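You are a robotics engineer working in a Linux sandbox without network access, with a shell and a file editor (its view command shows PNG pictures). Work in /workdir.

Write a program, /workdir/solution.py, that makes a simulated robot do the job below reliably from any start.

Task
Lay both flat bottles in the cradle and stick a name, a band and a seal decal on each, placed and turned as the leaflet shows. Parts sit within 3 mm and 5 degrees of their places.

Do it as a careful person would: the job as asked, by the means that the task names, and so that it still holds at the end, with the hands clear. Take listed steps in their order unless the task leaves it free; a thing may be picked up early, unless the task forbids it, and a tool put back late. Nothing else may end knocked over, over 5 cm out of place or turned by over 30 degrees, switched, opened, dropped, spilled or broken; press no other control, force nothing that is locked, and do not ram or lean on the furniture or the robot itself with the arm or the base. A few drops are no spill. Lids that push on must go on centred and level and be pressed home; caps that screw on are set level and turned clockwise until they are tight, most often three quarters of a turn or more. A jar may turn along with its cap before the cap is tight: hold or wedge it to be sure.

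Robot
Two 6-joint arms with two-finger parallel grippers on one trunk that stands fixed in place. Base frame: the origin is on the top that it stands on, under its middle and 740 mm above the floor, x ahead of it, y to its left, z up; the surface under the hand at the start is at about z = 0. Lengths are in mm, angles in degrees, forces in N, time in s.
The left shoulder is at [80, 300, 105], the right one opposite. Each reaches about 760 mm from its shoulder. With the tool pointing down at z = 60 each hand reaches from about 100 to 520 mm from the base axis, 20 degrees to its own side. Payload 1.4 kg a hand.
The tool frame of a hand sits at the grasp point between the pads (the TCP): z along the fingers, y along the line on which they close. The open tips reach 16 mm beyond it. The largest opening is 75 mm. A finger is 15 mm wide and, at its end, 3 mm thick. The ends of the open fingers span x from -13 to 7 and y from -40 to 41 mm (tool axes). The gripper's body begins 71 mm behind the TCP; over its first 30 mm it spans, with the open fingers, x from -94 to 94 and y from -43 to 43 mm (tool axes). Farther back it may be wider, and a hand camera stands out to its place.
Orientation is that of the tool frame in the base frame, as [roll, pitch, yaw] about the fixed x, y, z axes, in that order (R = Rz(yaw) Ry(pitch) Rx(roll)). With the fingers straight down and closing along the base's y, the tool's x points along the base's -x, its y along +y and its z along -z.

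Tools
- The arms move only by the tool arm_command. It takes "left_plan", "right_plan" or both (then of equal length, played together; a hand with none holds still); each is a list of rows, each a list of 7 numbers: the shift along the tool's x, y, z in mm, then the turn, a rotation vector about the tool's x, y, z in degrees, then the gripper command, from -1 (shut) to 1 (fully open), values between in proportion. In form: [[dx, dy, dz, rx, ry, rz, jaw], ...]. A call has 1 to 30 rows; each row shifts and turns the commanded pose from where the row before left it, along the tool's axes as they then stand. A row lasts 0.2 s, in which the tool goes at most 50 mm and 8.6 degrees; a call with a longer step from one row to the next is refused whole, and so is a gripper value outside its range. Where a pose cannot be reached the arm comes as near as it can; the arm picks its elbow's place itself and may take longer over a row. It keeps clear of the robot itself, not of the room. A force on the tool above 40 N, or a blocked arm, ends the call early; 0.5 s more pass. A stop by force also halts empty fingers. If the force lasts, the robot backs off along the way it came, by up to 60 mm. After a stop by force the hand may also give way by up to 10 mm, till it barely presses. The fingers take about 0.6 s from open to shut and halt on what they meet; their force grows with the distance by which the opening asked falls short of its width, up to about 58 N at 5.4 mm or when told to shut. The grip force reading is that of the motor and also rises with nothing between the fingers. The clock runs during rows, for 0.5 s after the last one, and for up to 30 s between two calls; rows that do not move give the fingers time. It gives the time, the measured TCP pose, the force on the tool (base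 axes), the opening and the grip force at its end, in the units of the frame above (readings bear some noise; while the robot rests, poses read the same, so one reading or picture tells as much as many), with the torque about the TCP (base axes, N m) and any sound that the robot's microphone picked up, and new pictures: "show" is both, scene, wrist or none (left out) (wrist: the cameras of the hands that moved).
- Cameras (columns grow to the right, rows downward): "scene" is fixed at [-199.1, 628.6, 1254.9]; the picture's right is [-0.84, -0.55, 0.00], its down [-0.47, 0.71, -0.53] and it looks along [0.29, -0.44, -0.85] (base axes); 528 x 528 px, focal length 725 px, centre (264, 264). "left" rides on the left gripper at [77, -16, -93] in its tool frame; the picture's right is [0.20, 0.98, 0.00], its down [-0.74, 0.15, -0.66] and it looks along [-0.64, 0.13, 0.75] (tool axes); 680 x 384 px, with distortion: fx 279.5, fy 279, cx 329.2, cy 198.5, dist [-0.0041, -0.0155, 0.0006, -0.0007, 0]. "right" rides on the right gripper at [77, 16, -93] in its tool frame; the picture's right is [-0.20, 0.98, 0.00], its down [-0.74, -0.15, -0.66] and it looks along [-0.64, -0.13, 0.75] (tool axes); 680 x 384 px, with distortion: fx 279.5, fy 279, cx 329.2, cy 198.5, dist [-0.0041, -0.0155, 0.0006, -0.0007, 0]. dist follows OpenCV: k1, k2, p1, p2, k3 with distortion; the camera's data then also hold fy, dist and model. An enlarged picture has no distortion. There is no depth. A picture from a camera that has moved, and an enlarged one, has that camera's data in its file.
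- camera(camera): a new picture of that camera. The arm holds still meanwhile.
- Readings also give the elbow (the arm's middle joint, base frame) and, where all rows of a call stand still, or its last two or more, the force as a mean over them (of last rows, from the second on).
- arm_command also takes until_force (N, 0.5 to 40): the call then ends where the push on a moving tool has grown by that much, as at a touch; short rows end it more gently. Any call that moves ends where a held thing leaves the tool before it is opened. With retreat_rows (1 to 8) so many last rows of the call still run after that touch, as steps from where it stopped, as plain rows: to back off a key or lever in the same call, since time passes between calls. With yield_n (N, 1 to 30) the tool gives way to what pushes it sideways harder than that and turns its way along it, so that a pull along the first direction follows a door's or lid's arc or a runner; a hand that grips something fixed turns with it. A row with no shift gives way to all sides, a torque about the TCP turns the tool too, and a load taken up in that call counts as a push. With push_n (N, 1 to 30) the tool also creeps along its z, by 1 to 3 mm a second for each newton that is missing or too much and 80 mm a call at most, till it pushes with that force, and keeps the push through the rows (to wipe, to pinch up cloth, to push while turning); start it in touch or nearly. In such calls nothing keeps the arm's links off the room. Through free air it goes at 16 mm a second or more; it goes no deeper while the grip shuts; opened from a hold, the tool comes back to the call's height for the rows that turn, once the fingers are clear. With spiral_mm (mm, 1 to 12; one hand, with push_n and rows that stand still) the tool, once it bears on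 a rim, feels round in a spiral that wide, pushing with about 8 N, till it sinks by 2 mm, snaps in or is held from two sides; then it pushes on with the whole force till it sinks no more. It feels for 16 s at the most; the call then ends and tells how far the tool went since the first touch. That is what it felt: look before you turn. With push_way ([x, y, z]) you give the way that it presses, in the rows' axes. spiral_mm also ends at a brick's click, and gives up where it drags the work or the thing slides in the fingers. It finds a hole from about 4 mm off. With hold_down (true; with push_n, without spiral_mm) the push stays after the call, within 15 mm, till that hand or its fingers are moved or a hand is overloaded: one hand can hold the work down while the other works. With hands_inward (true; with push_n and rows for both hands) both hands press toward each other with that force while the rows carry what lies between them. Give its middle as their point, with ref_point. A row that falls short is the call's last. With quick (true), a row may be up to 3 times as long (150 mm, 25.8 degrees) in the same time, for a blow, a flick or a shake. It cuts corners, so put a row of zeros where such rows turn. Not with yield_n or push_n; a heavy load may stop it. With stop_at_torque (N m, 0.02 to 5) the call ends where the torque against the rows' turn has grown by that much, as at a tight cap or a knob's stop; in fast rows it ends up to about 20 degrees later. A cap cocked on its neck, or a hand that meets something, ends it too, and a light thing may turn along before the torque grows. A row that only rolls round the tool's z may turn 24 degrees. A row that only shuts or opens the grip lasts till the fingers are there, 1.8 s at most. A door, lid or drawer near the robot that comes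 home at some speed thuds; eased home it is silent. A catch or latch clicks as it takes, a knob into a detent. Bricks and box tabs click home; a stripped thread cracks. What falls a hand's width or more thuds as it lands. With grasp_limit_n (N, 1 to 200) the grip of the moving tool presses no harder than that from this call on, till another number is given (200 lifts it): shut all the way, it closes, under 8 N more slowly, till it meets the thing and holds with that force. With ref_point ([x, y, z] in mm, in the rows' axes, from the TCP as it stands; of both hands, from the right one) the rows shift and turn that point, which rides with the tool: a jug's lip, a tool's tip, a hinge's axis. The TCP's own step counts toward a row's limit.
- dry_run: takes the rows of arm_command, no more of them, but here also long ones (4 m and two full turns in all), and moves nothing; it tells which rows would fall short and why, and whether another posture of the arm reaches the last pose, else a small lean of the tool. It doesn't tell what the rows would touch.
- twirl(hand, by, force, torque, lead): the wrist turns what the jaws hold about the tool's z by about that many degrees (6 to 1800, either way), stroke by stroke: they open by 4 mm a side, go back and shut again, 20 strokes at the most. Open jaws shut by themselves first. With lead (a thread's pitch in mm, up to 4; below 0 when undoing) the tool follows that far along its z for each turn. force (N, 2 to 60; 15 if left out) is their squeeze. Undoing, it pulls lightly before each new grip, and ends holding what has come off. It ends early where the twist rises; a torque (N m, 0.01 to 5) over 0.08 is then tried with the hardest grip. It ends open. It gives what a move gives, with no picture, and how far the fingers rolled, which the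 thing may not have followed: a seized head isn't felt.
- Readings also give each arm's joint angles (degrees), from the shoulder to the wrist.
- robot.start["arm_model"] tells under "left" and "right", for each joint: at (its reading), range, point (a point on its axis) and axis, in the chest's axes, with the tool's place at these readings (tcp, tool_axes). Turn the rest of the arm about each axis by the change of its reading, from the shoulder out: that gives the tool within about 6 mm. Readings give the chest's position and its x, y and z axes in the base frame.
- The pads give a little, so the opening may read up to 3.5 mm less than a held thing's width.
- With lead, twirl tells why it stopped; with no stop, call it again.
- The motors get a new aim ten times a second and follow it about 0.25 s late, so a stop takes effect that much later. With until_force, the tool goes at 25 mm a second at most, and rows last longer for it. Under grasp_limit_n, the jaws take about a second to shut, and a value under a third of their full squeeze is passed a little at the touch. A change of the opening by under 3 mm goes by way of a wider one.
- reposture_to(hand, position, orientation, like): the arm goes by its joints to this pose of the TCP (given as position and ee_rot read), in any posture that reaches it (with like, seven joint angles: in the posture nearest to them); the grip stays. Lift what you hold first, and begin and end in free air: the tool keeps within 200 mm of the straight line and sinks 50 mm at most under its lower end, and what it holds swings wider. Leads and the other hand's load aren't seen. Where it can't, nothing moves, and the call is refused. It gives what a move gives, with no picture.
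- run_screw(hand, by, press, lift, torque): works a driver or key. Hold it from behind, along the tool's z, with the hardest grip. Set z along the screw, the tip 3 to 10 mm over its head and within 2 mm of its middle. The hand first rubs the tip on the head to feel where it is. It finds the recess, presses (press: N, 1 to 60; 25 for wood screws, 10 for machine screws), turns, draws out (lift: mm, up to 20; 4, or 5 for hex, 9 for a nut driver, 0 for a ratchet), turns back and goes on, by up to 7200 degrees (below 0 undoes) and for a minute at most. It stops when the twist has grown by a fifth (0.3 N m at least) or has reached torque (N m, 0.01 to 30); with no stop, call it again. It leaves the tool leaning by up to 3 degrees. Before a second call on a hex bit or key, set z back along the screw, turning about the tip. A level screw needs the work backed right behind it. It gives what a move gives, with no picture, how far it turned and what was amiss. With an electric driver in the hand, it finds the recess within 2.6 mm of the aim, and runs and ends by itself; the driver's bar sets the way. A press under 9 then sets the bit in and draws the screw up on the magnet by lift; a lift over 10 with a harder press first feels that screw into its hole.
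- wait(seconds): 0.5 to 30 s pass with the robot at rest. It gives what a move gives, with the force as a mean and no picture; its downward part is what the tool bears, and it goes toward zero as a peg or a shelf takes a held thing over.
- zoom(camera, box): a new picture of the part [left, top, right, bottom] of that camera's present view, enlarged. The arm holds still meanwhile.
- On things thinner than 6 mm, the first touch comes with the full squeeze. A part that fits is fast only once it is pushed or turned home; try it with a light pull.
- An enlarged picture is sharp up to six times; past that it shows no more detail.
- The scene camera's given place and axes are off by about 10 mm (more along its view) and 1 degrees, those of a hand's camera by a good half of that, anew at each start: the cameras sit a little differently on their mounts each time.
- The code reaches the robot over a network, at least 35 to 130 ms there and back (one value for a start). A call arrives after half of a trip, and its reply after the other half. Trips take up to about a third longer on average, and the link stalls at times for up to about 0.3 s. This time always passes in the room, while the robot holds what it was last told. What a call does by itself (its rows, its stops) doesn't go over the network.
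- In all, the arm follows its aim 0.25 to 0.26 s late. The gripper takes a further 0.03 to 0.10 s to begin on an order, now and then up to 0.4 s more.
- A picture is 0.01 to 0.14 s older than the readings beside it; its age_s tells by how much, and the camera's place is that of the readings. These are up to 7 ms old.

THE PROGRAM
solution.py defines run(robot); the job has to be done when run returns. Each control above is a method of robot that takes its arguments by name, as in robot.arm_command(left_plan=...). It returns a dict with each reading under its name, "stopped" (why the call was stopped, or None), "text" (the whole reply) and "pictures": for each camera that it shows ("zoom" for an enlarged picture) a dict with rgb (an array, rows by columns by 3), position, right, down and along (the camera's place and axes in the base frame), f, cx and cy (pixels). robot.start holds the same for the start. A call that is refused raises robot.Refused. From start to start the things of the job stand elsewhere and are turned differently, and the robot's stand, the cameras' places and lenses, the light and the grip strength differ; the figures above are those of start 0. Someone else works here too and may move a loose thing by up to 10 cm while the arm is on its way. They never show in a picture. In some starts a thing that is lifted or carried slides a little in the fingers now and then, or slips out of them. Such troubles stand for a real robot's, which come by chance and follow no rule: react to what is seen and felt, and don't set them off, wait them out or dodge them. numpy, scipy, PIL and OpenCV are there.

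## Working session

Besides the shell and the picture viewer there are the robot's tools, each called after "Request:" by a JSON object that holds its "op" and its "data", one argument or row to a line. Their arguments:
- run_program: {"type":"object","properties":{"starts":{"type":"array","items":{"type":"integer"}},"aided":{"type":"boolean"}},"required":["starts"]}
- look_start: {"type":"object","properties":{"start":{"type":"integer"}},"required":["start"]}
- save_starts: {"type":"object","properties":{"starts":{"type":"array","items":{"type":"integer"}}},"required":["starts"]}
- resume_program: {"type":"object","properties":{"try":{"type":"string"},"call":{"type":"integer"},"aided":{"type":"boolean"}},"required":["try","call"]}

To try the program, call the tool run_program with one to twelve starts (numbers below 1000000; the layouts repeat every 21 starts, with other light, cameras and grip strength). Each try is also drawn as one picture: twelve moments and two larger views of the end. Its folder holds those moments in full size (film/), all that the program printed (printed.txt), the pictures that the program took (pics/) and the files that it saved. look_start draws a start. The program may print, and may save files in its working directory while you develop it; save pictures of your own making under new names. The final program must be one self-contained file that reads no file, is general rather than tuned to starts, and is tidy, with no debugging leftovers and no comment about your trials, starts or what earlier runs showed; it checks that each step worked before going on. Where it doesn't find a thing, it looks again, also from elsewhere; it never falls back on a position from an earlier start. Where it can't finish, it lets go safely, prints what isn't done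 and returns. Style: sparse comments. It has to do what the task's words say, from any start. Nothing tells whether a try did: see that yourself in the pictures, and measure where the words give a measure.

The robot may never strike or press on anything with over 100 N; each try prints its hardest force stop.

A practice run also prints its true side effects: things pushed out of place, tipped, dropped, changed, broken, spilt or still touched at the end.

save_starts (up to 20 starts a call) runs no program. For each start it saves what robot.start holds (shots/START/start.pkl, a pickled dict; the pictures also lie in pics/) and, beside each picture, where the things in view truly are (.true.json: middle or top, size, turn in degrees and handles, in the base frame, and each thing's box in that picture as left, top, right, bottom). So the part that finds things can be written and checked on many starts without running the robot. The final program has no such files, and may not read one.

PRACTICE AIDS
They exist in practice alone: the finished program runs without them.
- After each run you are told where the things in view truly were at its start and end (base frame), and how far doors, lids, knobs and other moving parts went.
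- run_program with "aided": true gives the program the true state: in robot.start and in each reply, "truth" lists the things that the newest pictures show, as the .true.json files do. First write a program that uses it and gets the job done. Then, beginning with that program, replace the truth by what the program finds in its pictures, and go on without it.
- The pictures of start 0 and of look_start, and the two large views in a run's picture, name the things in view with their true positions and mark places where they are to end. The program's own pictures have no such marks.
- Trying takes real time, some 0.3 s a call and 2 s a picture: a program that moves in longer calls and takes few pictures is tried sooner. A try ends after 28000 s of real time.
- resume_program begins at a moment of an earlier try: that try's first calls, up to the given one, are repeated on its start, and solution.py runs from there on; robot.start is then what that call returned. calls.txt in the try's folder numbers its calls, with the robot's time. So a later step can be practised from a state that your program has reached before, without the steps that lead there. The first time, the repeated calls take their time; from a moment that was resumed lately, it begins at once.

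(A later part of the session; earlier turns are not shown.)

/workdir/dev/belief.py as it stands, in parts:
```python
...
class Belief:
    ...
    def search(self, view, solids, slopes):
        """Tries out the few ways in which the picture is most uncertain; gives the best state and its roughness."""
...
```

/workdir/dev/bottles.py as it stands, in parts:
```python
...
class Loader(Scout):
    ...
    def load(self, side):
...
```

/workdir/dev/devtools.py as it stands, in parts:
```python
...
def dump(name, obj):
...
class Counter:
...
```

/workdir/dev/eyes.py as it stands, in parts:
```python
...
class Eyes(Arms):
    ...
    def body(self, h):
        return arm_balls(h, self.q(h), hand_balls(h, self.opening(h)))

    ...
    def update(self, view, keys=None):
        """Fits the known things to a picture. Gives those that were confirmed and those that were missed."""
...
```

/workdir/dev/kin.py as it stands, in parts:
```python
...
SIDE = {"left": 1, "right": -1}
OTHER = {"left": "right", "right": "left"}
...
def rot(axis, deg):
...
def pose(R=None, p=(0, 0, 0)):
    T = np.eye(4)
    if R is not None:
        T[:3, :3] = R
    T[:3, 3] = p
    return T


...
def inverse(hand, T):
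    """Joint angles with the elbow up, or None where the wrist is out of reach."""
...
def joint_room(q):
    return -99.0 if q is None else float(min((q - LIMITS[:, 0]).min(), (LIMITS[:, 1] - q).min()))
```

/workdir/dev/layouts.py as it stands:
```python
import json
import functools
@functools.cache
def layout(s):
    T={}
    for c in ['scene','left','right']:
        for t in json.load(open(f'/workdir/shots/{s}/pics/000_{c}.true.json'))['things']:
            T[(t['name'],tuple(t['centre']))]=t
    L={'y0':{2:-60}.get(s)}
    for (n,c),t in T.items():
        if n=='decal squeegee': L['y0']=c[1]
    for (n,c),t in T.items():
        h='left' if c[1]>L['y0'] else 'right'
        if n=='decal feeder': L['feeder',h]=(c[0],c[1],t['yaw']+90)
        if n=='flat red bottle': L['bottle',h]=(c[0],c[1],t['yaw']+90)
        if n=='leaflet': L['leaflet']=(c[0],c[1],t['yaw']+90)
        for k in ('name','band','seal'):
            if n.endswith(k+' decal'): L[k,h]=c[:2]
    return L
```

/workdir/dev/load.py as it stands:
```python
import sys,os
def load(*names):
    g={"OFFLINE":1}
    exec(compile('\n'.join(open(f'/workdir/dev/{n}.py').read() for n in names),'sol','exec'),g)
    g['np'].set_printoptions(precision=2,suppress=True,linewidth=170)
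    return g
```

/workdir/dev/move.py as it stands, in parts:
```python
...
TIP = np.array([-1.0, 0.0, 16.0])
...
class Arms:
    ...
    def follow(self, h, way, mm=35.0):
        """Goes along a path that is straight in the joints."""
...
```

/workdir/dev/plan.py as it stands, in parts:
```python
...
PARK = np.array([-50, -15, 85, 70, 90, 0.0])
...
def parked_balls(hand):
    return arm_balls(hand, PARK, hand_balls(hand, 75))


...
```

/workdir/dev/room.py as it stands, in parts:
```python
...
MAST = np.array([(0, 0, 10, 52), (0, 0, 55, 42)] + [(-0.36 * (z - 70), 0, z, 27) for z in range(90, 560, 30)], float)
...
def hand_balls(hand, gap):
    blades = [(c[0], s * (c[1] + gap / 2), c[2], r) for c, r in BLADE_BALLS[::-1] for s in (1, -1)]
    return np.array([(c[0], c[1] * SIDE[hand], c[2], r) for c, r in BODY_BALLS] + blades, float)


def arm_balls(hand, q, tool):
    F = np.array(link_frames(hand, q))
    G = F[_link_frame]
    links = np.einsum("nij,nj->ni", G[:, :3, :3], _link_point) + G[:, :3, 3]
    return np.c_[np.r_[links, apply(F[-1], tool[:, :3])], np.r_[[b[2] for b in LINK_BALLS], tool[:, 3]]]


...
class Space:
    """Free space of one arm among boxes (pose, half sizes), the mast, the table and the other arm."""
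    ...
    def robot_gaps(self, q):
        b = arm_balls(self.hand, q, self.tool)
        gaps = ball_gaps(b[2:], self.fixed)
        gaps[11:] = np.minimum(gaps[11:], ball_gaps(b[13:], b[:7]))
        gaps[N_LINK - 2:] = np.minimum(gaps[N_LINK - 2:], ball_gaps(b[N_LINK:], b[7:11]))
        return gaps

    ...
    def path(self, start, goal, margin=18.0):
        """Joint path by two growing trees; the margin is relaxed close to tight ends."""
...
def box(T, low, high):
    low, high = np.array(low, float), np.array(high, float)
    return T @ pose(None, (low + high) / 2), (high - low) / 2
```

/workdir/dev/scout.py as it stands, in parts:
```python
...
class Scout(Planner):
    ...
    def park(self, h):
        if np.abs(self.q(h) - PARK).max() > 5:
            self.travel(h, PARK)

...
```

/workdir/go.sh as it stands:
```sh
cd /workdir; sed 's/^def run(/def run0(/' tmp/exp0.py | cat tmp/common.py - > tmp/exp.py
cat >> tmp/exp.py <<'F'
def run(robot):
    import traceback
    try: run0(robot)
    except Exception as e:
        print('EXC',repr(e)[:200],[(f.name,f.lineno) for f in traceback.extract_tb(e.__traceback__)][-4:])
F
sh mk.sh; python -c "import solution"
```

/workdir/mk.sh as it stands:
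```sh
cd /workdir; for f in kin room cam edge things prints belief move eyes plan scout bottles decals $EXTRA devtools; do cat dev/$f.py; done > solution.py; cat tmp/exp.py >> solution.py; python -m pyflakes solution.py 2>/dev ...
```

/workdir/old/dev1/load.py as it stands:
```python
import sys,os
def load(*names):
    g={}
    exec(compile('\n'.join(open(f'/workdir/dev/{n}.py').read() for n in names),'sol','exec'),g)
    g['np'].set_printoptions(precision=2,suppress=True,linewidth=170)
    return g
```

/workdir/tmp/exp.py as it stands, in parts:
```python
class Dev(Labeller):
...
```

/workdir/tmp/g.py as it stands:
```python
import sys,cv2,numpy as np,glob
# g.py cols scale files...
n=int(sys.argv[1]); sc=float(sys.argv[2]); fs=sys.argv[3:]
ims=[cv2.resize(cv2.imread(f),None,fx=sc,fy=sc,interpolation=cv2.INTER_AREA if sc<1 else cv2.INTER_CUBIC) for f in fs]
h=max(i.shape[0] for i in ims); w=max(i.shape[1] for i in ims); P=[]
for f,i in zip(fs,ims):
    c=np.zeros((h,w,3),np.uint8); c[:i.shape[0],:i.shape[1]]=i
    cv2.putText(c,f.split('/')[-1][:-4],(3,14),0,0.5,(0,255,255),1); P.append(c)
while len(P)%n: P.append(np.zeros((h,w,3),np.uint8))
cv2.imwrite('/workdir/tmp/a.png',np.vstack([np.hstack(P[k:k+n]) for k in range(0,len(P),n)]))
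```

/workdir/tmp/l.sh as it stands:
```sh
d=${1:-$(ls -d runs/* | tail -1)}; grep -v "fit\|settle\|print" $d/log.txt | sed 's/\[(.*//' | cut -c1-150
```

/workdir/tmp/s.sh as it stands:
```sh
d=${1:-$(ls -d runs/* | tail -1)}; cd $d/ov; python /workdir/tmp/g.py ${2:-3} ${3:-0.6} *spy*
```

Request:
{"op": "resume_program", "data": {
  "try": "046_start4",
  "call": 182,
  "aided": true
}}

```text
start 4: the program ran to its end; ended at 283 s after 12 calls; force stops 0; side effects: dc name is still touched; picture: runs/049_start4/film.png
truly, at the start (base frame, mm): flat red bottle middle [314.0, 345.0, 17.0], turned -78.0 degrees; band decal middle [194.0, 223.0, 75.0], turned -4.0 degrees; name decal middle [197.0, 182.0, 75.0], turned -94.0 degrees; blue seal decal middle [187.0, 138.0, 75.0], turned -4.0 degrees; flat red bottle middle [270.0, -455.0, 17.0], turned -71.0 degrees; band decal middle [266.0, -183.0, 75.0], turned -7.0 degrees; name decal middle [267.0, -225.0, 75.0], turned -97.0 degrees; green seal decal middle [255.0, -269.0, 75.0], turned -7.0 degrees; decal feeder middle [299.0, -232.0, 38.0], turned -97.0 degrees; name decal carton middle [560.0, -390.0, 35.0], turned -87.0 degrees; decal feeder middle [229.0, 176.0, 38.0], turned -94.0 degrees; leaflet middle [512.0, -58.0, 133.0], turned -87.0 degrees; decal squeegee middle [315.0, -60.0, 30.0], turned -90.0 degrees; seal decal carton middle [550.0, -565.0, 35.0], turned -95.0 degrees
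truly, at the end (base frame, mm): flat red bottle middle [167.0, 9.0, 43.0], turned -90.0 degrees; band decal middle [194.0, 223.0, 75.0], turned -4.0 degrees; name decal middle [135.0, 9.0, 70.0], turned -90.0 degrees; blue seal decal middle [187.0, 138.0, 75.0], turned -4.0 degrees; flat red bottle middle [168.0, -127.0, 43.0], turned -90.0 degrees; band decal middle [266.0, -183.0, 75.0], turned -7.0 degrees; name decal middle [267.0, -225.0, 75.0], turned -97.0 degrees; green seal decal middle [255.0, -269.0, 75.0], turned -7.0 degrees; decal feeder middle [229.0, 176.0, 38.0], turned -94.0 degrees; decal squeegee middle [315.0, -60.0, 30.0], turned -90.0 degrees; decal feeder middle [299.0, -232.0, 38.0], turned -97.0 degrees; leaflet middle [512.0, -58.0, 133.0], turned -87.0 degrees; seal decal carton middle [550.0, -565.0, 35.0], turned -95.0 degrees; name decal carton middle [560.0, -390.0, 35.0], turned -87.0 degrees
```

```bash
cd /workdir && cat runs/049_start4/log.txt | cut -c1-200; sh tmp/s.sh
```

```text
138   bear [-0.6, 0.8, 9.2] [-2.  -0.2 -1.  -0.   0.4 -0. ]
139 spy pressed ([154, 8, 69], -90.0, 0) gap 0.0 tip [133.7   9.3  67.8] F [-0.6, 0.8, 9.2]
141 spy open ([152, 8, 66], -90.0, 0) gap 6.8 tip [131.9   9.7  63. ] F [0.6, 0.5, 6.3]
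143 spy eased ([152, 8, 67], -90.0, 0) gap 6.5 tip [133.3  10.   63.9] F [0.9, -0.4, 2.3]
144 stopped: stopped in row 4 (left hand): the held thing left the tool; the commanded pose is now the measured one
145 spy back ([149, 8, 68], -90.0, 5) gap 5.9 tip [131.1  10.2  66. ] F [0.3, -0.8, 0.4]
147 spy back ([142, 9, 69], -90.0, 13) gap 5.9 tip [122.9  11.2  69.4] F [-0.1, 0.8, -1.2]
149 spy back ([135, 9, 70], -90.0, 17) gap 5.9 tip [115.4  11.9  72.5] F [1.0, 0.9, -0.6]
```

View /workdir/tmp/a.png

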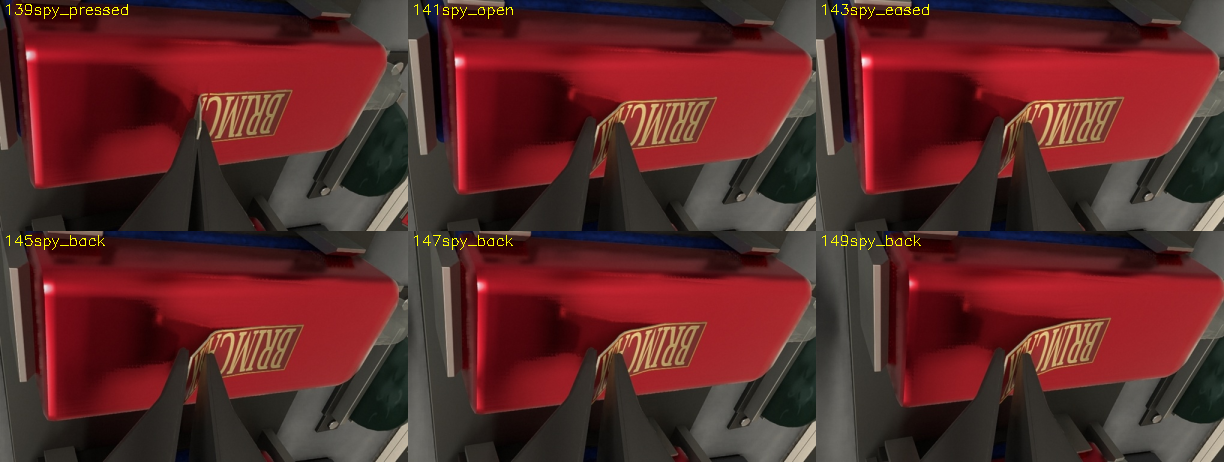

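```bash
cd /workdir && ls runs/046_start4/ov | awk '$0>="338" && $0<="354"' | tr '\n' ' '; sh tmp/l.sh runs/046_start17 | grep -v "held\|detect\|fingers [lr]\|seat\|grasp\|bear\|^left\|^right" | cut -c1-125 | sed 's/np.float64//; s/Pinch//; s/hand=//' | head -120;  cd runs/046_start4/ov; python /workdir/tmp/g.py 3 0.7 340spy_ready.jpg 342spy_shut.jpg 344spy_peeled.jpg 347.jpg 349.jpg 352.jpg
```

```text
340spy_ready.jpg 342spy_shut.jpg 344spy_peeled.jpg 347.jpg 349.jpg 352.jpg 23 leaflet 0.82 ((438.0), np.float64(51.0), 0)
138 CHECKPOINT bottles 138 t 214.7
141 measure ('name', 'left') 0.94 [ 0.02  0.09 -0.09] 2.0 
141 ('name', 'left') ((7.608586648107036), ('left', flip=0, skew=0, pick=50, lay=65))
157 spy ready ([274, 182, 78], -86.0, 0) gap 20.2 tip [260.  191.2  78.9] F [-1.3, 0.9, 0.0]
159 spy shut ([277, 182, 82], -86.0, 0) gap 0.0 tip [258.4 190.6  81. ] F [-5.1, 0.8, 2.8]
159 stand [-5.52  5.72] 7.926244683669563
161 spy peeled ([269, 182, 94], -86.0, 12) gap 0.0 tip [251.4 190.2  98.1] F [3.8, 0.8, -16.4]
163 TROUBLE ('name', 'left') the decal doesn't come off
171 measure ('name', 'left') 0.58 [-0.59  0.1  -1.  ] 2.0 
171 ('name', 'left') ((8.436348305994565), ('left', flip=0, skew=0, pick=55, lay=65))
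185 spy ready ([248, 181, 78], -87.0, 0) gap 23.0 tip [234.6 188.9  79. ] F [-0.4, 0.3, 0.2]
187 spy shut ([252, 181, 83], -87.0, 0) gap 0.0 tip [234.  188.   81.1] F [-4.0, -1.0, 1.0]
187 stand [-4.64  5.81] 7.421421475459176
189 spy peeled ([247, 180, 99], -86.0, 18) gap 0.0 tip [230.4 187.1 103.6] F [4.3, 1.1, -15.9]
191 TROUBLE ('name', 'left') the decal doesn't come off
197 measure ('name', 'left') 0.58 [-0.81  0.1  -1.44] 2.0 
197 ('name', 'left') ((14.693237354400503), ('right', flip=1, skew=15, pick=60, lay=60))
218 spy ready ([217, 177, 77], -86.0, 0) gap 25.8 tip [204.4 185.2  78.3] F [-1.4, 1.5, 0.3]
220 spy shut ([220, 178, 83], -86.0, 0) gap 0.0 tip [201.5 185.1  84.1] F [-2.1, 0.8, 2.0]
220 stand [-5.13  8.79] 10.176522785374983
222 spy peeled ([228, 179, 89], -86.0, 5) gap 0.0 tip [208.1 187.   92.9] F [1.6, -2.0, -12.1]
224 TROUBLE ('name', 'left') the decal doesn't come off
228 measure ('name', 'left') 0.58 [0.04 0.18 0.49] 2.0 
228 ('name', 'left') ((15.52729051176199), ('left', flip=0, skew=0, pick=65, lay=65))
246 spy ready ([216, 178, 78], -86.0, 0) gap 28.0 tip [204.4 185.5  77.2] F [0.5, -0.4, 0.2]
248 spy shut ([221, 178, 84], -86.0, 0) gap 0.0 tip [202.7 185.7  81.1] F [-4.2, 0.4, 3.1]
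248 stand [-3.41  5.81] 6.704360471608598
250 spy peeled ([223, 174, 103], -83.0, 24) gap 0.0 tip [206.  182.7 109.4] F [1.8, 0.0, -15.4]
252 TROUBLE ('name', 'left') the decal doesn't come off
253 CHECKPOINT nameleft 253 t 392.9
257 measure ('name', 'right') 0.92 [ 0.02  0.16 -0.01] 2.0 
257 ('name', 'right') (16.46, ('left', flip=0, skew=-30, pick=50, lay=60))
288 spy ready ([253, -213, 78], -106.0, 0) gap 20.0 tip [ 255.2 -198.8   79.2] F [-1.3, 0.8, -1.0]
290 spy shut ([257, -216, 84], -106.0, 7) gap 0.0 tip [ 254.6 -200.9   84.8] F [0.5, -0.7, 0.1]
290 stand [-5.08  9.49] 10.531094305631214
292 spy peeled ([256, -212, 108], -106.0, 51) gap 0.0 tip [ 261.1 -199.3  123.3] F [0.0, 1.9, -1.8]
293 measure ('name', 'right') 0.16 [0. 0. 0.] 0.0 
307 measure ('name', 'right') 0.78 [0.56 1.58 0.52] 3.0 
313 measure ('name', 'right') 0.78 [ 0.01  0.32 -0.07] 1.1 
318 measure ('name', 'right') 0.89 [ 0.41  0.28 -0.58] -0.1 
319 spy down ([152, -129, 69], -91.0, 0) gap 0.0 tip [ 146.6 -124.9   69.2] F [-0.3, 2.0, 0.1]
321 spy open ([151, -129, 68], -91.0, 0) gap 6.0 tip [ 146.9 -124.8   69.3] F [-0.5, 0.4, -0.3]
323 spy end ([148, -129, 60], -91.0, 0) gap 6.0 tip [ 122.6 -125.3   88.9] F [-0.1, 0.6, -0.2]
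323 dab right [-0.  0. -1.] [-1.   -0.04  0.  ]
329 measure ('name', 'right') 0.92 [ 0.64 -0.32 -0.62] 2.0 
346 CHECKPOINT nameright 346 t 532.5
351 measure ('band', 'left') 0.9 [-0.04  0.04 -0.24] 2.0 
351 TROUBLE ('band', 'left') no hand can carry it there
352 CHECKPOINT bandleft 352 t 544.1
355 measure ('band', 'right') 0.91 [-0.07  0.07  0.05] 2.0 
355 ('band', 'right') (8.41, ('left', flip=0, skew=-15, pick=50, lay=50))
377 spy ready ([258, -172, 77], -16.0, 0) gap 15.0 tip [ 262.8 -157.9   78.2] F [-0.3, -0.2, 0.7]
379 spy shut ([261, -172, 81], -16.0, 4) gap 0.0 tip [ 262.7 -157.6   82.2] F [-0.7, 0.1, 0.8]
379 stand [-3.91  6.95] 7.833307626026441
381 spy peeled ([260, -172, 103], -15.0, 51) gap 0.0 tip [ 267.1 -158.6  114.2] F [-0.2, -0.9, 0.0]
382 measure ('band', 'right') 0.14 [0. 0. 0.] 0.0 
384 TROUBLE bottle not confirmed
387 TROUBLE bottle not confirmed
395 measure ('band', 'right') 0.63 [ 1.54 -0.65  0.56] 0.1 
402 measure ('band', 'right') 0.65 [ 1.32 -1.01  0.49] 0.2 
409 measure ('band', 'right') 0.67 [ 0.93 -0.27  1.76] 0.3 
416 measure ('band', 'right') 0.65 [ 0.99 -1.24 -0.64] 0.2 
419 measure ('band', 'right') 0.64 [1.03 0.37 0.21] 0.1 
424 measure ('band', 'right') 0.8 [ 0.76  0.54 -0.89] -0.4 
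425 spy down ([102, -130, 66], -91.0, 0) gap 0.0 tip [ 116.3 -111.8   66.4] F [-0.4, -0.1, 1.0]
427 spy open ([102, -130, 65], -91.0, 7) gap 6.0 tip [ 115.1 -113.    67.4] F [0.3, -0.1, -0.3]
429 spy end ([102, -104, 79], -91.0, 50) gap 6.0 tip [114.2 -93.   92. ] F [-0.2, 1.0, -0.6]
429 dab left [ 0.01 -0.21 -0.98] [-0.04  0.98 -0.21]
433 measure ('band', 'right') 0.16 [0. 0. 0.] 0.0 
450 CHECKPOINT bandright 450 t 674.9
453 measure ('seal', 'left') 0.97 [-0.18  0.11 -0.06] 2.0 
453 ('seal', 'left') (10.927385198955458, ('left', flip=0, skew=0, pick=50, lay=45))
473 spy ready ([182, 123, 78], 8.0, 0) gap 13.0 tip [175.5 128.6  78.1] F [-1.5, 0.0, -0.8]
475 spy shut ([184, 123, 80], 8.0, 2) gap 0.0 tip [175.2 129.   79.5] F [-0.4, -0.9, 0.3]
475 stand [-2.83  4.21] 5.046651494490944
477 spy peeled ([182, 123, 104], 6.0, 51) gap 0.0 tip [177.8 129.1 112.8] F [0.3, -0.9, -0.3]
478 measure ('seal', 'left') 0.11 [0. 0. 0.] 0.0 
489 measure ('seal', 'left') 0.16 [-8.53  5.93 -0.04] 6.2 
489 TROUBLE ('seal', 'left') the decal isn't seen under the fingers
495 measure ('seal', 'left') 0.11 [0. 0. 0.] 0.0 
498 measure ('seal', 'left') 0.26 [ -0.21 -22.41  32.66] 2.0 
502 measure ('seal', 'left') 0.35 [-12.58 -13.21  49.91] 2.0 
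502 TROUBLE ('seal', 'left') the decal is no longer on its feeder
503 CHECKPOINT sealleft 503 t 749.6
506 measure ('seal', 'right') 0.95 [-0.11  0.1  -0.  ] 2.0 
506 ('seal', 'right') (26.71, ('right', flip=1, skew=15, pick=55, lay=80))
519 spy ready ([234, -254, 77], -16.0, 0) gap 15.0 tip [ 246.1 -241.5   77.8] F [-0.2, 1.0, 0.4]
521 spy shut ([237, -254, 81], -16.0, 4) gap 0.0 tip [ 244.8 -241.    80.2] F [-1.0, 0.7, 0.3]
521 stand [-2.93  4.92] 5.711139457663543
523 spy peeled ([235, -255, 106], -17.0, 55) gap 0.0 tip [ 248.4 -242.   115.1] F [0.7, 0.1, -1.4]
524 measure ('seal', 'right') 0.12 [0. 0. 0.] 0.0 
537 measure ('seal', 'right') 0.74 [ 2.66 -1.92  1.06] 2.2 
544 measure ('seal', 'right') 0.71 [ 2.65 -1.54  1.52] 2.9 
551 measure ('seal', 'right') 0.75 [ 2.86  0.92 -0.45] 1.5 
558 measure ('seal', 'right') 0.74 [ 2.61 -0.66  0.56] 2.1 
565 measure ('seal', 'right') 0.76 [ 2.55  0.66 -0.47] 1.0 
572 measure ('seal', 'right') 0.74 [ 2.64 -1.75  0.72] 1.9 
579 measure ('seal', 'right') 0.75 [ 2.84 -0.65  0.35] 1.7 
586 measure ('seal', 'right') 0.78 [ 2.69  2.54 -1.32] -0.7 
593 measure ('seal', 'right') 0.75 [ 2.54 -1.15  1.06] 1.8 
600 measure ('seal', 'right') 0.78 [ 2.55  0.58 -0.28] 0.3 
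607 measure ('seal', 'right') 0.78 [ 2.43  1.08 -0.63] -0.5 
612 measure ('seal', 'right') 0.78 [ 2.38 -1.99  0.02] -0.5 
615 measure ('seal', 'right') 0.75 [-0.17 -1.83  1.56] 2.0 
620 measure ('seal', 'right') 0.78 [-0.02 -0.28 -1.61] -1.1 
621 spy down ([196, -132, 67], -91.0, 1) gap 0.0 tip [ 211.7 -111.9   65.8] F [0.3, -0.6, 0.6]
623 spy open ([195, -133, 66], -96.0, 5) gap 6.0 tip [ 212.2 -111.6   65.8] F [-0.3, -0.7, 0.1]
625 spy end ([195, -130, 60], -96.0, 0) gap 6.0 tip [211.3 -93.   91.5] F [-0.1, -0.2, 0.0]
625 dab right [ 0.  0. -1.] [-0.05  1.    0.  ]
629 measure ('seal', 'right') 0.89 [ 2.46 -2.84 -6.07] 2.0 
646 CHECKPOINT sealright 646 t 913.1
649 measure ('name', 'left') 0.08 [0. 0. 0.] 0.0 
652 measure ('name', 'left') 0.06 [0. 0. 0.] 0.0 
655 measure ('name', 'left') 0.09 [0. 0. 0.] 0.0 
655 INSPECT name left None
658 measure ('band', 'left') 0.22 [0. 0. 0.] 0.0 
661 measure ('band', 'left') 0.13 [0. 0. 0.] 0.0 
664 measure ('band', 'left') 0.21 [0. 0. 0.] 0.0 
664 INSPECT band left None
```

View /workdir/tmp/a.png

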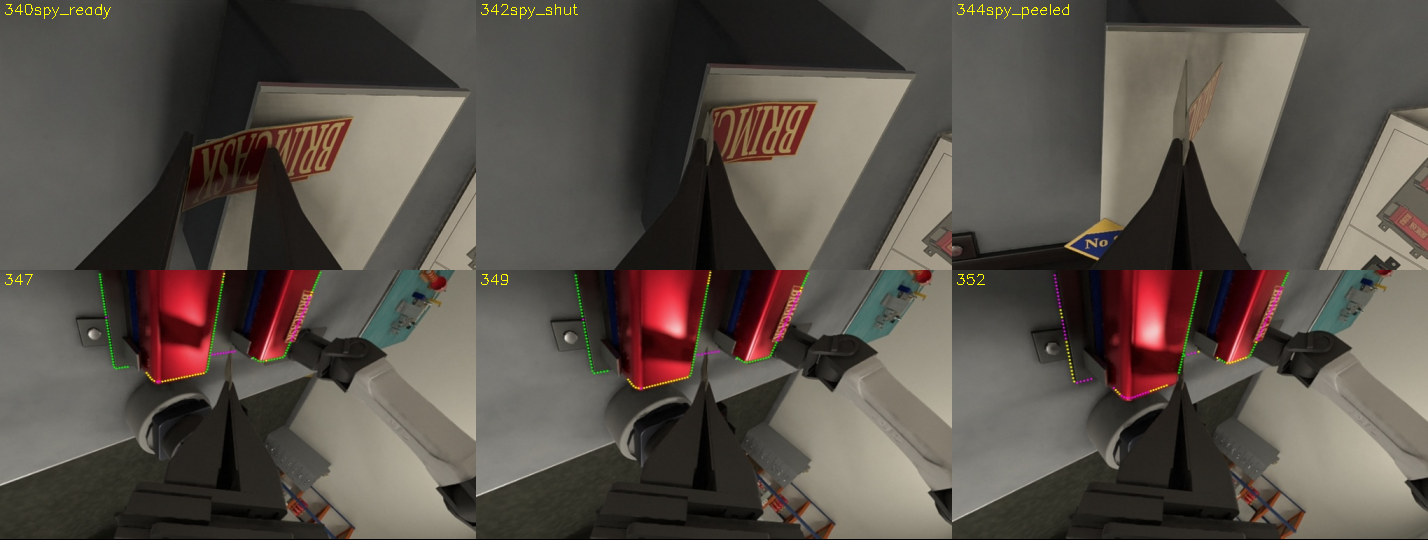

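```bash
cd /workdir/runs/046_start17/ov; ls | awk '$0>="150" && $0<="172"' | tr '\n' ' '; python /workdir/tmp/g.py 2 1.0 157spy_ready.jpg 159spy_shut.jpg 161spy_peeled.jpg 185spy_ready.jpg; grep -n "^15[0-9] " ../log.txt | grep -v fit | cut -c1-150
```

```text
157spy_ready.jpg 159spy_shut.jpg 161spy_peeled.jpg 166.jpg 168.jpg 170.jpg 171match.jpg 120:152   settle 2 [-0.1  0.1 -0.  -0.3  0.1 -0. ]
121:156   settle 3 [ 0.3 -0.2  0.8  0.  -0.1 -0.1]
122:157 spy ready ([274, 182, 78], -86.0, 0) gap 20.2 tip [260.  191.2  78.9] F [-1.3, 0.9, 0.0]
123:159 spy shut ([277, 182, 82], -86.0, 0) gap 0.0 tip [258.4 190.6  81. ] F [-5.1, 0.8, 2.8]
124:159 stand [-5.52  5.72] 7.926244683669563
```

View /workdir/tmp/a.png

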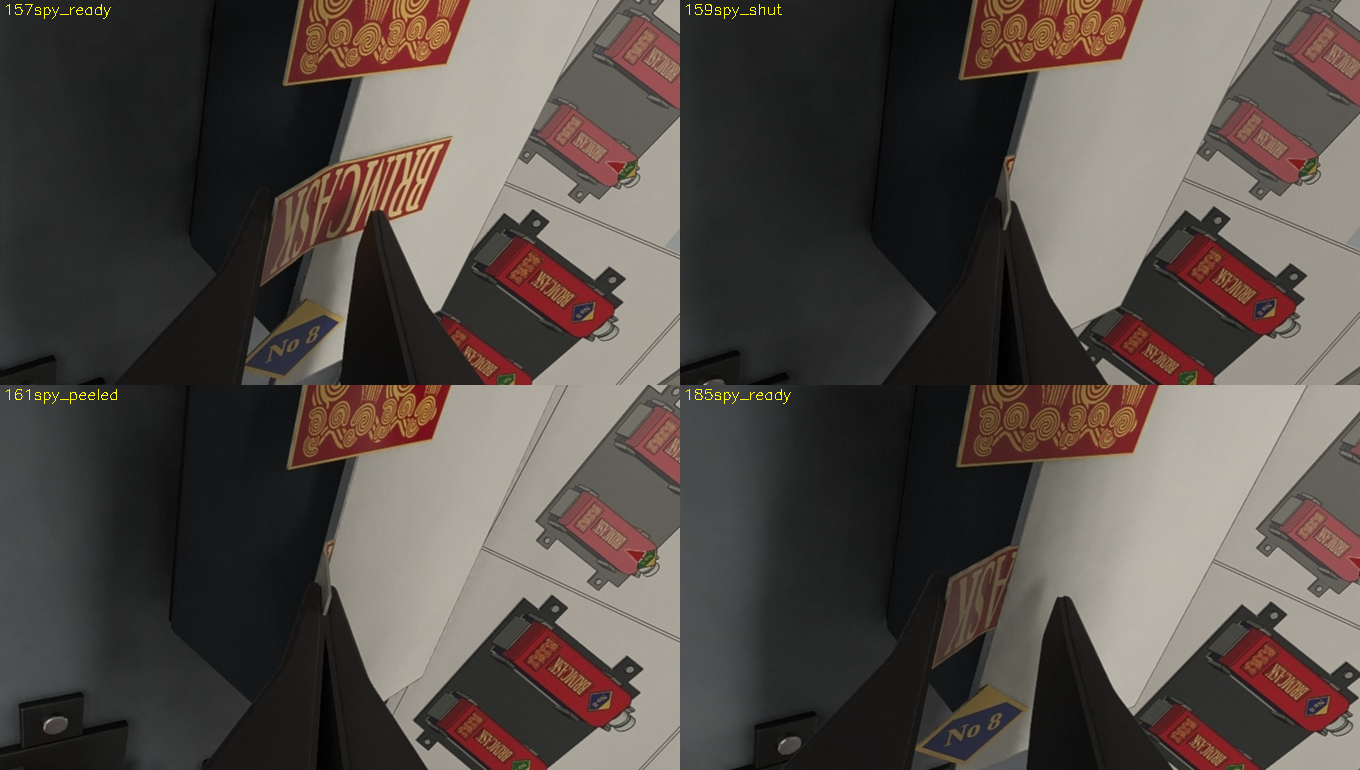

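```bash
cd /workdir && cat dev/room.py; sed -n 1,100p dev/kin.py; cat tmp/p1.py
```

```text
# ---------------------------------------------------------------- clearance and paths

LINK_BALLS = [  # frame index, centre, radius
    (0, (0, 0, -65), 45), (0, (12, 0, -5), 50),
    (1, (0, 0, 55), 38), (1, (0, 0, 100), 34), (1, (0, 0, 145), 34), (1, (0, 0, 190), 36), (1, (0, 0, 230), 42),
    (2, (0, 0, 0), 48), (2, (-45, 0, 45), 42), (2, (-60, 0, 95), 30), (2, (-60, 0, 140), 28),
    (2, (-60, 0, 185), 30), (3, (0, 0, 0), 42), (3, (-35, 0, 40), 26), (3, (-58, 0, 74), 34),
    (3, (-82, 0, 74), 33), (5, (0, 0, 0), 34), (5, (0, 0, 32), 31), (5, (0, 0, 60), 31),
]
BODY_BALLS = [((x, y, -80), 15) for x in (-78, -52, -27, -3) for y in (-30, 0, 30)] + [
    ((-78, 0, -103), 16), ((5, 0, -120), 9), ((30, -6, -114), 9), ((55, -12, -108), 11), ((82, -17, -100), 19)]
BLADE_BALLS = [((1, 1.5, 11), 6), ((-1, 2, 1), 8), ((-3, 3, -11), 10), ((-3, 5, -26), 10), ((-18, 5, -26), 10),
               ((-3, 8, -43), 11), ((-28, 8, -43), 13), ((-3, 10, -60), 12), ((-28, 10, -60), 13),
               ((-52, 10, -58), 13), ((-75, 10, -64), 11)]
MAST = np.array([(0, 0, 10, 52), (0, 0, 55, 42)] + [(-0.36 * (z - 70), 0, z, 27) for z in range(90, 560, 30)], float)
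N_LINK = len(LINK_BALLS)
N_TIP = 10  # the last balls are the ends of the two fingers
_link_frame = np.array([b[0] for b in LINK_BALLS])
_link_point = np.array([b[1] for b in LINK_BALLS], float)


def hand_balls(hand, gap):
    blades = [(c[0], s * (c[1] + gap / 2), c[2], r) for c, r in BLADE_BALLS[::-1] for s in (1, -1)]
    return np.array([(c[0], c[1] * SIDE[hand], c[2], r) for c, r in BODY_BALLS] + blades, float)


def arm_balls(hand, q, tool):
    F = np.array(link_frames(hand, q))
    G = F[_link_frame]
    links = np.einsum("nij,nj->ni", G[:, :3, :3], _link_point) + G[:, :3, 3]
    return np.c_[np.r_[links, apply(F[-1], tool[:, :3])], np.r_[[b[2] for b in LINK_BALLS], tool[:, 3]]]


def ball_gaps(a, b):
    d = np.sqrt(((a[:, None, :3] - b[None, :, :3]) ** 2).sum(2))
    return (d - a[:, 3:] - b[:, 3]).min(1)


class Space:
    """Free space of one arm among boxes (pose, half sizes), the mast, the table and the other arm."""

    def __init__(self, hand, boxes, other, tool, base=np.eye(4), bias=np.zeros(6)):
        self.hand, self.tool, self.base, self.bias = hand, tool, base, bias
        self.into = np.array([inv(T) for T, _ in boxes])
        self.half = np.array([h for _, h in boxes], float)
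        self.fixed = np.r_[MAST, other]

    def distance(self, p):
        out = np.abs(p @ self.into[:, :3, :3].transpose(0, 2, 1) + self.into[:, None, :3, 3]) - self.half[:, None]
        d = np.linalg.norm(np.maximum(out, 0), axis=2) + np.minimum(out.max(2), 0)
        return np.minimum(d.min(0), p[:, 2])

    def room_gaps(self, q):
        b = arm_balls(self.hand, q + self.bias, self.tool)[2:]
        return self.distance(apply(self.base, b[:, :3])) - b[:, 3]

    def robot_gaps(self, q):
        b = arm_balls(self.hand, q, self.tool)
        gaps = ball_gaps(b[2:], self.fixed)
        gaps[11:] = np.minimum(gaps[11:], ball_gaps(b[13:], b[:7]))
        gaps[N_LINK - 2:] = np.minimum(gaps[N_LINK - 2:], ball_gaps(b[N_LINK:], b[7:11]))
        return gaps

    def clearance(self, q, tips=True):
        if joint_room(q) < 1.5:
            return -99.0
        room = self.room_gaps(q)
        return float(min(room.min() if tips else room[:-N_TIP].min(), self.robot_gaps(q).min() - 4))

    def line_free(self, a, b, need):
        n = int(np.abs((b - a) * (1, 1, 1, 0.7, 0.5, 0.4)).max() / 1.6) + 1
        order = sorted(range(1, n + 1), key=lambda k: -(k & -k))
        return all(self.clearance(a + (b - a) * k / n) >= need(a + (b - a) * k / n) for k in order)

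    def path(self, start, goal, margin=18.0):
        """Joint path by two growing trees; the margin is relaxed close to tight ends."""
        ends = [(q, min(self.clearance(q), margin) - 1.5) for q in (start, goal)]

        def need(q):
            return min([margin] + [c + 0.8 * max(np.abs(q - e).max() - 3, 0) for e, c in ends])

        if self.line_free(start, goal, need):
            return [start, goal]
        rng = np.random.default_rng(1)
        low = np.maximum(np.minimum(start, goal) - (35, 45, 35, 50, 40, 50), LIMITS[:, 0] + 4)
        high = np.minimum(np.maximum(start, goal) + (35, 15, 25, 25, 40, 50), LIMITS[:, 1] - 4)
        trees = [([start], [-1]), ([goal], [-1])]

        def grow(tree, target, reach):
            nodes, parents = tree
            i = int(np.argmin(np.linalg.norm(np.array(nodes) - target, axis=1)))
            step = target - nodes[i]
            new = nodes[i] + step * min(1.0, reach / (np.linalg.norm(step) + 1e-9))
            if not self.line_free(nodes[i], new, need):
                return False
            nodes.append(new)
            parents.append(i)
            return True

        def chain(tree):
            i, out = len(tree[0]) - 1, []
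            while i >= 0:
                out.append(tree[0][i])
                i = tree[1][i]
            return out

        for k in range(900):
            a, b = trees[k % 2], trees[1 - k % 2]
            if grow(a, rng.uniform(low, high), rng.choice((12, 30, 60))) and grow(b, a[0][-1], 1e3):
                way = chain(trees[0])[::-1] + chain(trees[1])[1:]
                break
        else:
            return None
        for _ in range(25):
            if len(way) < 3:
                break
            i, j = sorted(rng.choice(len(way) - 1, 2, replace=False))
            a, b = (way[n] + (way[n + 1] - way[n]) * rng.choice((0, rng.random(), 1)) for n in (i, j))
            if self.line_free(a, b, need):
                way = way[:i + 1] + [a, b] + way[j + 1:]
                way = [q for n, q in enumerate(way) if n == 0 or np.abs(q - way[n - 1]).max() > 1e-6]
        return way


def box(T, low, high):
    low, high = np.array(low, float), np.array(high, float)
    return T @ pose(None, (low + high) / 2), (high - low) / 2
import copy
import itertools
import math
from collections import namedtuple

import cv2
import numpy as np
from scipy.optimize import least_squares
from scipy.spatial.transform import Rotation

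SIDE = {"left": 1, "right": -1}
OTHER = {"left": "right", "right": "left"}
LIMITS = np.array([[-148, 148], [-88, 118], [2, 175], [-88, 88], [2, 178], [-118, 118]], float)
WRIST_TO_TCP = np.array([44.0, 0.0, 166.3])


def rot(axis, deg):
    c, s = math.cos(math.radians(deg)), math.sin(math.radians(deg))
    if axis == "x":
        return np.array([[1, 0, 0], [0, c, -s], [0, s, c]])
    if axis == "y":
        return np.array([[c, 0, s], [0, 1, 0], [-s, 0, c]])
    return np.array([[c, -s, 0], [s, c, 0], [0, 0, 1]])


def pose(R=None, p=(0, 0, 0)):
    T = np.eye(4)
    if R is not None:
        T[:3, :3] = R
    T[:3, 3] = p
    return T


def flat_pose(x, y, yaw, z=0.0):
    return pose(rot("z", yaw), (x, y, z))


def inv(T):
    return pose(T[:3, :3].T, -T[:3, :3].T @ T[:3, 3])


def apply(T, pts):
    return np.asarray(pts, float) @ T[:3, :3].T + T[:3, 3]


def twist(v):
    """Pose from a shift (mm) and a rotation vector (degrees)."""
    return pose(cv2.Rodrigues(np.radians(np.asarray(v[3:6], float)))[0], v[:3])


def untwist(T):
    return np.r_[T[:3, 3], np.degrees(Rotation.from_matrix(T[:3, :3]).as_rotvec())]


def yaw_of(T):
    return math.degrees(math.atan2(T[1, 0], T[0, 0]))


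def wrap(deg):
    return (deg + 180.0) % 360.0 - 180.0


def link_frames(hand, q):
    """Frames after each joint, and the tool frame."""
    s = SIDE[hand]
    T1 = pose(rot("z", -s * q[0]), (60, 300 * s, 105))
    T2 = T1 @ pose(rot("y", q[1]), (20, 0, 0))
    T3 = T2 @ pose(rot("y", q[2]), (0, 0, 264))
    T4 = T3 @ pose(rot("y", q[3]), (-60, 0, 245))
    T5 = T4 @ pose(rot("x", s * (90 - q[4])), (0, 0, 74))
    T6 = T5 @ pose(rot("z", -s * q[5]))
    return [T1, T2, T3, T4, T5, T6, T6 @ pose(None, WRIST_TO_TCP)]


def forward(hand, q):
    return link_frames(hand, q)[-1]


def inverse(hand, T):
    """Joint angles with the elbow up, or None where the wrist is out of reach."""
    s = SIDE[hand]
    w = T[:3, 3] - T[:3, :3] @ WRIST_TO_TCP - (60, 300 * s, 105)
    az = math.degrees(math.atan2(w[1], w[0]))
    M = rot("z", -az) @ T[:3, :3]
    side = math.degrees(math.asin(np.clip(-M[1, 2], -1, 1)))
    pitch = math.degrees(math.atan2(M[0, 2], M[2, 2]))
    pitch = (pitch + 30) % 360 - 30
    roll = math.degrees(math.atan2(M[1, 0], M[1, 1]))
    r = math.hypot(w[0], w[1]) - 20 - 74 * math.sin(math.radians(pitch))
    z = w[2] - 74 * math.cos(math.radians(pitch))
    a, b, d = 264.0, math.hypot(60, 245), math.hypot(r, z)
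    if not abs(a - b) + 1 < d < a + b - 1:
        return None
    q2 = math.degrees(math.atan2(r, z) - math.acos((a * a + d * d - b * b) / (2 * a * d)))
    q3 = math.degrees(math.acos((d * d - a * a - b * b) / (2 * a * b)) + math.atan2(60, 245))
    return np.array([-s * az, q2, q3, pitch - q2 - q3, 90 - s * side, -s * roll])


def joint_room(q):
    return -99.0 if q is None else float(min((q - LIMITS[:, 0]).min(), (LIMITS[:, 1] - q).min()))
import sys; sys.path.insert(0,'dev')
from load import load; G=load('kin','room','cam','edge','things','prints','belief','move','eyes','plan','devtools'); globals().update(G)
from layouts import layout
import pickle,time
def world(s,seated=True):
    L=layout(s)
    class R: start=pickle.load(open(f'shots/{s}/start.pkl','rb'))
    E=Planner(R); B=E.belief
    B.set(CRADLE,(1,1,1),(165,L['y0'],0))
    for h in SIDE:
        B.set(('feeder',h),(1,1,1),L['feeder',h])
        B.set(('bottle',h),(1,1,1),(168,L['y0']+68*SIDE[h],0) if seated else L['bottle',h]); B.rest['bottle',h]=26 if seated else 0
    E.leaflet=flat_pose(*L['leaflet'])@flat_pose(-96,0,0)
    return E
if __name__=='__main__':
  for s in map(int,sys.argv[1:]):
    E=world(s); out=''; t=time.time()
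    for kind in DECALS:
        for side in SIDE:
            d=(kind,side); o=E.choose_pinch(d,E.on_feeder(d),E.on_bottle(d)); del E.slots[d]
            out+=f'{kind[0]}{side[0]}:'+(f'{o[0][1].hand[0].upper()}{o[0][1].flip} {o[0][1].skew:+3d} {o[0][1].pick}/{o[0][1].lay} c{o[0][0]:2.0f} n{len(o):<2d}' if o else '-------------------- ')+'| '
    print(f'{s:2d}',out,round(time.time()-t),flush=True)
```

```bash
cd /workdir && cat > tmp/exp0.py <<'F'
def run(robot):
    import pickle,re
    J=Dev(Counter(robot)); rng=np.random.default_rng(1); out=[]
    for h in SIDE:
        J.follow(h,[J.cmd[h],np.array([J.cmd[h][0],-12,93,83,90,0])]); J.park(h)
    for h,s in SIDE.items():
        q0=inverse(h,pose(rot('z',-60*s)@rot('y',180),(230,90*s,170)))
        J.follow(h,[J.cmd[h],np.array([q0[0],-12,93,83,90,0]),q0]); q0=J.cmd[h]; n=0
        while n<260:
            R=rot('z',rng.uniform(0,360))@rot('y',180-rng.uniform(0,55))@rot('z',rng.uniform(0,360))
            T=pose(R,np.array([rng.uniform(60,200),s*rng.uniform(-140,170),rng.uniform(55,100)])-R@TIP); q=inverse(h,T)
            if joint_room(q)<3: continue
            sp=Space(h,[box(np.eye(4),(900,0,0),(901,1,1))],J.body(OTHER[h]),hand_balls(h,0))
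            g=sp.robot_gaps(q).min()
            if g>32 or g<-25: continue
            n+=1
            ts=np.r_[np.linspace(0.1,0.6,6),np.linspace(0.6,1,25)[1:]]; qs=[q0+(q-q0)*t for t in ts]
            rows,_=J.rows(h,q0,qs,[0]*30)
            try: r=robot.dry_run(**{h+'_plan':rows})['text']
            except robot.Refused as e: r='REFUSED '+str(e)
            out.append((h,qs,r))
        J.follow(h,[J.cmd[h],np.array([q0[0],-12,93,83,90,0]),PARK])
    pickle.dump(out,open('probe.pkl','wb'))
F
sh go.sh
```

```text
(no output)
```

Request:
{"op": "run_program", "data": {
  "starts": [4],
  "aided": true
}}

```text
start 4: the program ran to its end; ended at 62 s after 530 calls; force stops 0; side effects: none; picture: runs/050_start4/film.png
truly, at the start (base frame, mm): flat red bottle middle [314.0, 345.0, 17.0], turned -78.0 degrees; band decal middle [194.0, 223.0, 75.0], turned -4.0 degrees; name decal middle [197.0, 182.0, 75.0], turned -94.0 degrees; blue seal decal middle [187.0, 138.0, 75.0], turned -4.0 degrees; flat red bottle middle [270.0, -455.0, 17.0], turned -71.0 degrees; band decal middle [266.0, -183.0, 75.0], turned -7.0 degrees; name decal middle [267.0, -225.0, 75.0], turned -97.0 degrees; green seal decal middle [255.0, -269.0, 75.0], turned -7.0 degrees; decal feeder middle [299.0, -232.0, 38.0], turned -97.0 degrees; name decal carton middle [560.0, -390.0, 35.0], turned -87.0 degrees; decal feeder middle [229.0, 176.0, 38.0], turned -94.0 degrees; leaflet middle [512.0, -58.0, 133.0], turned -87.0 degrees; decal squeegee middle [315.0, -60.0, 30.0], turned -90.0 degrees; seal decal carton middle [550.0, -565.0, 35.0], turned -95.0 degrees
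truly, at the end (base frame, mm): flat red bottle middle [314.0, 345.0, 17.0], turned -78.0 degrees; flat red bottle middle [270.0, -455.0, 17.0], turned -71.0 degrees; band decal middle [266.0, -183.0, 75.0], turned -7.0 degrees; name decal middle [267.0, -225.0, 75.0], turned -97.0 degrees; green seal decal middle [255.0, -269.0, 75.0], turned -7.0 degrees; decal feeder middle [299.0, -232.0, 38.0], turned -97.0 degrees; seal decal carton middle [550.0, -565.0, 35.0], turned -95.0 degrees; decal feeder middle [229.0, 176.0, 38.0], turned -94.0 degrees; name decal carton middle [560.0, -390.0, 35.0], turned -87.0 degrees
```

```bash
cd /workdir && python - <<'F'
import pickle,collections,re
o=pickle.load(open('runs/050_start4/probe.pkl','rb'))
c=collections.Counter(re.sub(r'[-\d.]+','#',r)[:110] for _,_,r in o)
for k,v in c.most_common(8): print(v,repr(k))
print([r for _,_,r in o if 'body' in r][0][:600])
F
```

```text
336 'every row is in reach'
21 "left hand would fall short: row # (row #: the arm would meet the robot's body; short by # mm and # degrees; no"
13 "right hand would fall short: row #, #, #, #, # (row #: the arm would meet the robot's body; short by # mm and "
12 "right hand would fall short: row #, # (row #: the arm would meet the robot's body; short by # mm and # degrees"
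11 "right hand would fall short: row # (row #: the arm would meet the robot's body; short by # mm and # degrees; n"
10 "right hand would fall short: row #, #, #, # (row #: the arm would meet the robot's body; short by # mm and # d"
10 "right hand would fall short: row #, #, #, #, #, # (row #: the arm would meet the robot's body; short by # mm a"
9 "left hand would fall short: row #, #, #, #, # (row #: the arm would meet the robot's body; short by # mm and #"
left hand would fall short: row 26, 27, 28, 29, 30 (row 26: the arm would meet the robot's body; short by 4.0 mm and 2.0 degrees; no clear posture reaches the last pose from here; it does with the tool turned by [13.0, 27.0, 5.0] degrees about the base axes)
```

```bash
cd /workdir && cat > tmp/pr.py <<'F'
import sys; sys.path.insert(0,'dev')
from load import load; G=load('kin','room','cam','edge','things','prints','belief','move','eyes','plan','devtools'); globals().update(G)
import pickle,re
o=pickle.load(open('runs/050_start4/probe.pkl','rb'))
ok=[];bad=[]
for h,qs,r in o:
    m=re.search(r"\(row (\d+): ([^;]*);",r)
    if 'every row' in r: ok.append((h,qs[-1]))
    elif m and 'body' in m.group(2):
        k=int(m.group(1))-1; bad.append((h,qs[k])); ok.append((h,qs[k-1]))
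    else: print(r[:150])
pickle.dump((ok,bad),open('tmp/okbad.pkl','wb'))
def gaps(h,q):
    b=arm_balls(h,q,hand_balls(h,0)); d=np.sqrt(((b[:,None,:3]-MAST[None,:,:3])**2).sum(2))-b[:,3:]-MAST[:,3]; d[:2]=99
    i,j=np.unravel_index(d.argmin(),d.shape); sp=Space(h,[box(np.eye(4),(900,0,0),(901,1,1))],parked_balls(OTHER[h]),hand_balls(h,0))
    return sp.robot_gaps(q).min(),d.min(),i,j,b[i]
if __name__=='__main__':
  print(len(ok),len(bad)); print('ok',np.percentile([gaps(*a)[0] for a in ok],[0,5,25,50])); print('bad',np.percentile([gaps(*a)[0] for a in bad],[0,25,50,75,90,100]))
  for g,a in sorted([(gaps(*a),a) for a in bad],key=lambda x:-x[0][0])[:25]: print(a[0][0],round(g[0]),round(g[1]),g[2],g[3],g[4].round(),a[1].round())
F
python tmp/pr.py
```

```text
left hand would fall short: row 27, 28, 29, 30 (row 27: the arm would meet the other arm; short by 4.0 mm and 1.0 degrees; no clear posture reaches th
left hand would fall short: row 30 (row 30: the arm would meet the other arm; short by 5.0 mm and 1.0 degrees; no clear posture reaches the last pose 
right hand would fall short: row 25, 26, 27, 28, 29, 30 (row 25: the arm would meet the other arm; short by 3.0 mm and 1.0 degrees; no clear posture r
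right hand would fall short: row 24, 25, 26, 27, 28, 29, 30 (row 24: the arm would meet the other arm; short by 4.0 mm and 1.0 degrees; no clear postu
516 180
ok [-24.91  -6.79   5.1   16.31]
bad [-26.48  -3.28   6.31  19.04  23.74  31.97]
l 32 99 0 0 [ 60. 300.  40.  45.] [111. -48. 138.  78.  95. -96.]
l 31 72 15 7 [-37. 128. 259.  33.] [ 119.  -36.  136.   80.  110. -112.]
l 31 99 0 0 [ 60. 300.  40.  45.] [101. -58. 160.  48. 123. -85.]
r 28 99 0 0 [  60. -300.   40.   45.] [  88.  -41.  140.   74.   97. -106.]
r 28 28 56 1 [73. -5. 73.  6.] [ 87.  19.  92.  73.  84. -19.]
l 28 28 19 4 [ 39.  -3. 167.  15.] [ 81.  11. 105.  74.  71. -44.]
l 27 27 28 3 [ 40.   8. 158.  15.] [ 89.   3. 110.  51.  96.   7.]
l 26 99 0 0 [ 60. 300.  40.  45.] [ 25. -46. 140.  78.  70.  76.]
l 26 26 55 1 [69. 24. 76.  8.] [ 85.  14. 101.  69.  89.  12.]
l 26 94 15 7 [ -3. 140. 268.  33.] [111. -48. 143.  70.  98. -94.]
l 25 51 15 6 [-17. 105. 215.  33.] [112. -30. 141.  76. 113. -76.]
l 24 24 25 3 [ 45. -10. 138.  15.] [ 89.  -7. 132.  13.  88. -27.]
r 24 24 19 5 [ 19.  31. 187.  15.] [ 89.  13.  95.  68.  89. -65.]
l 24 99 0 0 [ 60. 300.  40.  45.] [ 60. -47. 145.  65.  81.  59.]
r 24 99 0 0 [  60. -300.   40.   45.] [ 40. -40. 143.  70.  81.  96.]
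l 24 99 0 0 [ 60. 300.  40.  45.] [ 10. -38. 140.  77.  58.  93.]
r 24 24 19 4 [ 29.   4. 182.  15.] [ 88.   3. 107.  67.  91. -35.]
r 24 24 19 5 [ 20.  24. 193.  15.] [ 88.  18.  88.  84.  87. -54.]
l 24 99 0 0 [ 60. 300.  40.  45.] [ 74. -60. 148.  63. 106.  85.]
r 23 99 0 0 [  60. -300.   40.   45.] [ 24. -30. 144.  72.  71.  76.]
r 23 99 0 0 [  60. -300.   40.   45.] [ 31. -29. 143.  71.  59.  92.]
r 23 99 0 0 [  60. -300.   40.   45.] [ 19. -15. 142.  80.  59.  52.]
r 23 23 19 3 [ 18.  52. 133.  15.] [ 94.  25.  89.  76. 108. -43.]
l 23 23 19 4 [ 18. -37. 175.  15.] [ 87.  16.  95.  66.  78. -69.]
r 23 99 0 0 [  60. -300.   40.   45.] [  79.  -58.  149.   63.   79. -106.]
```

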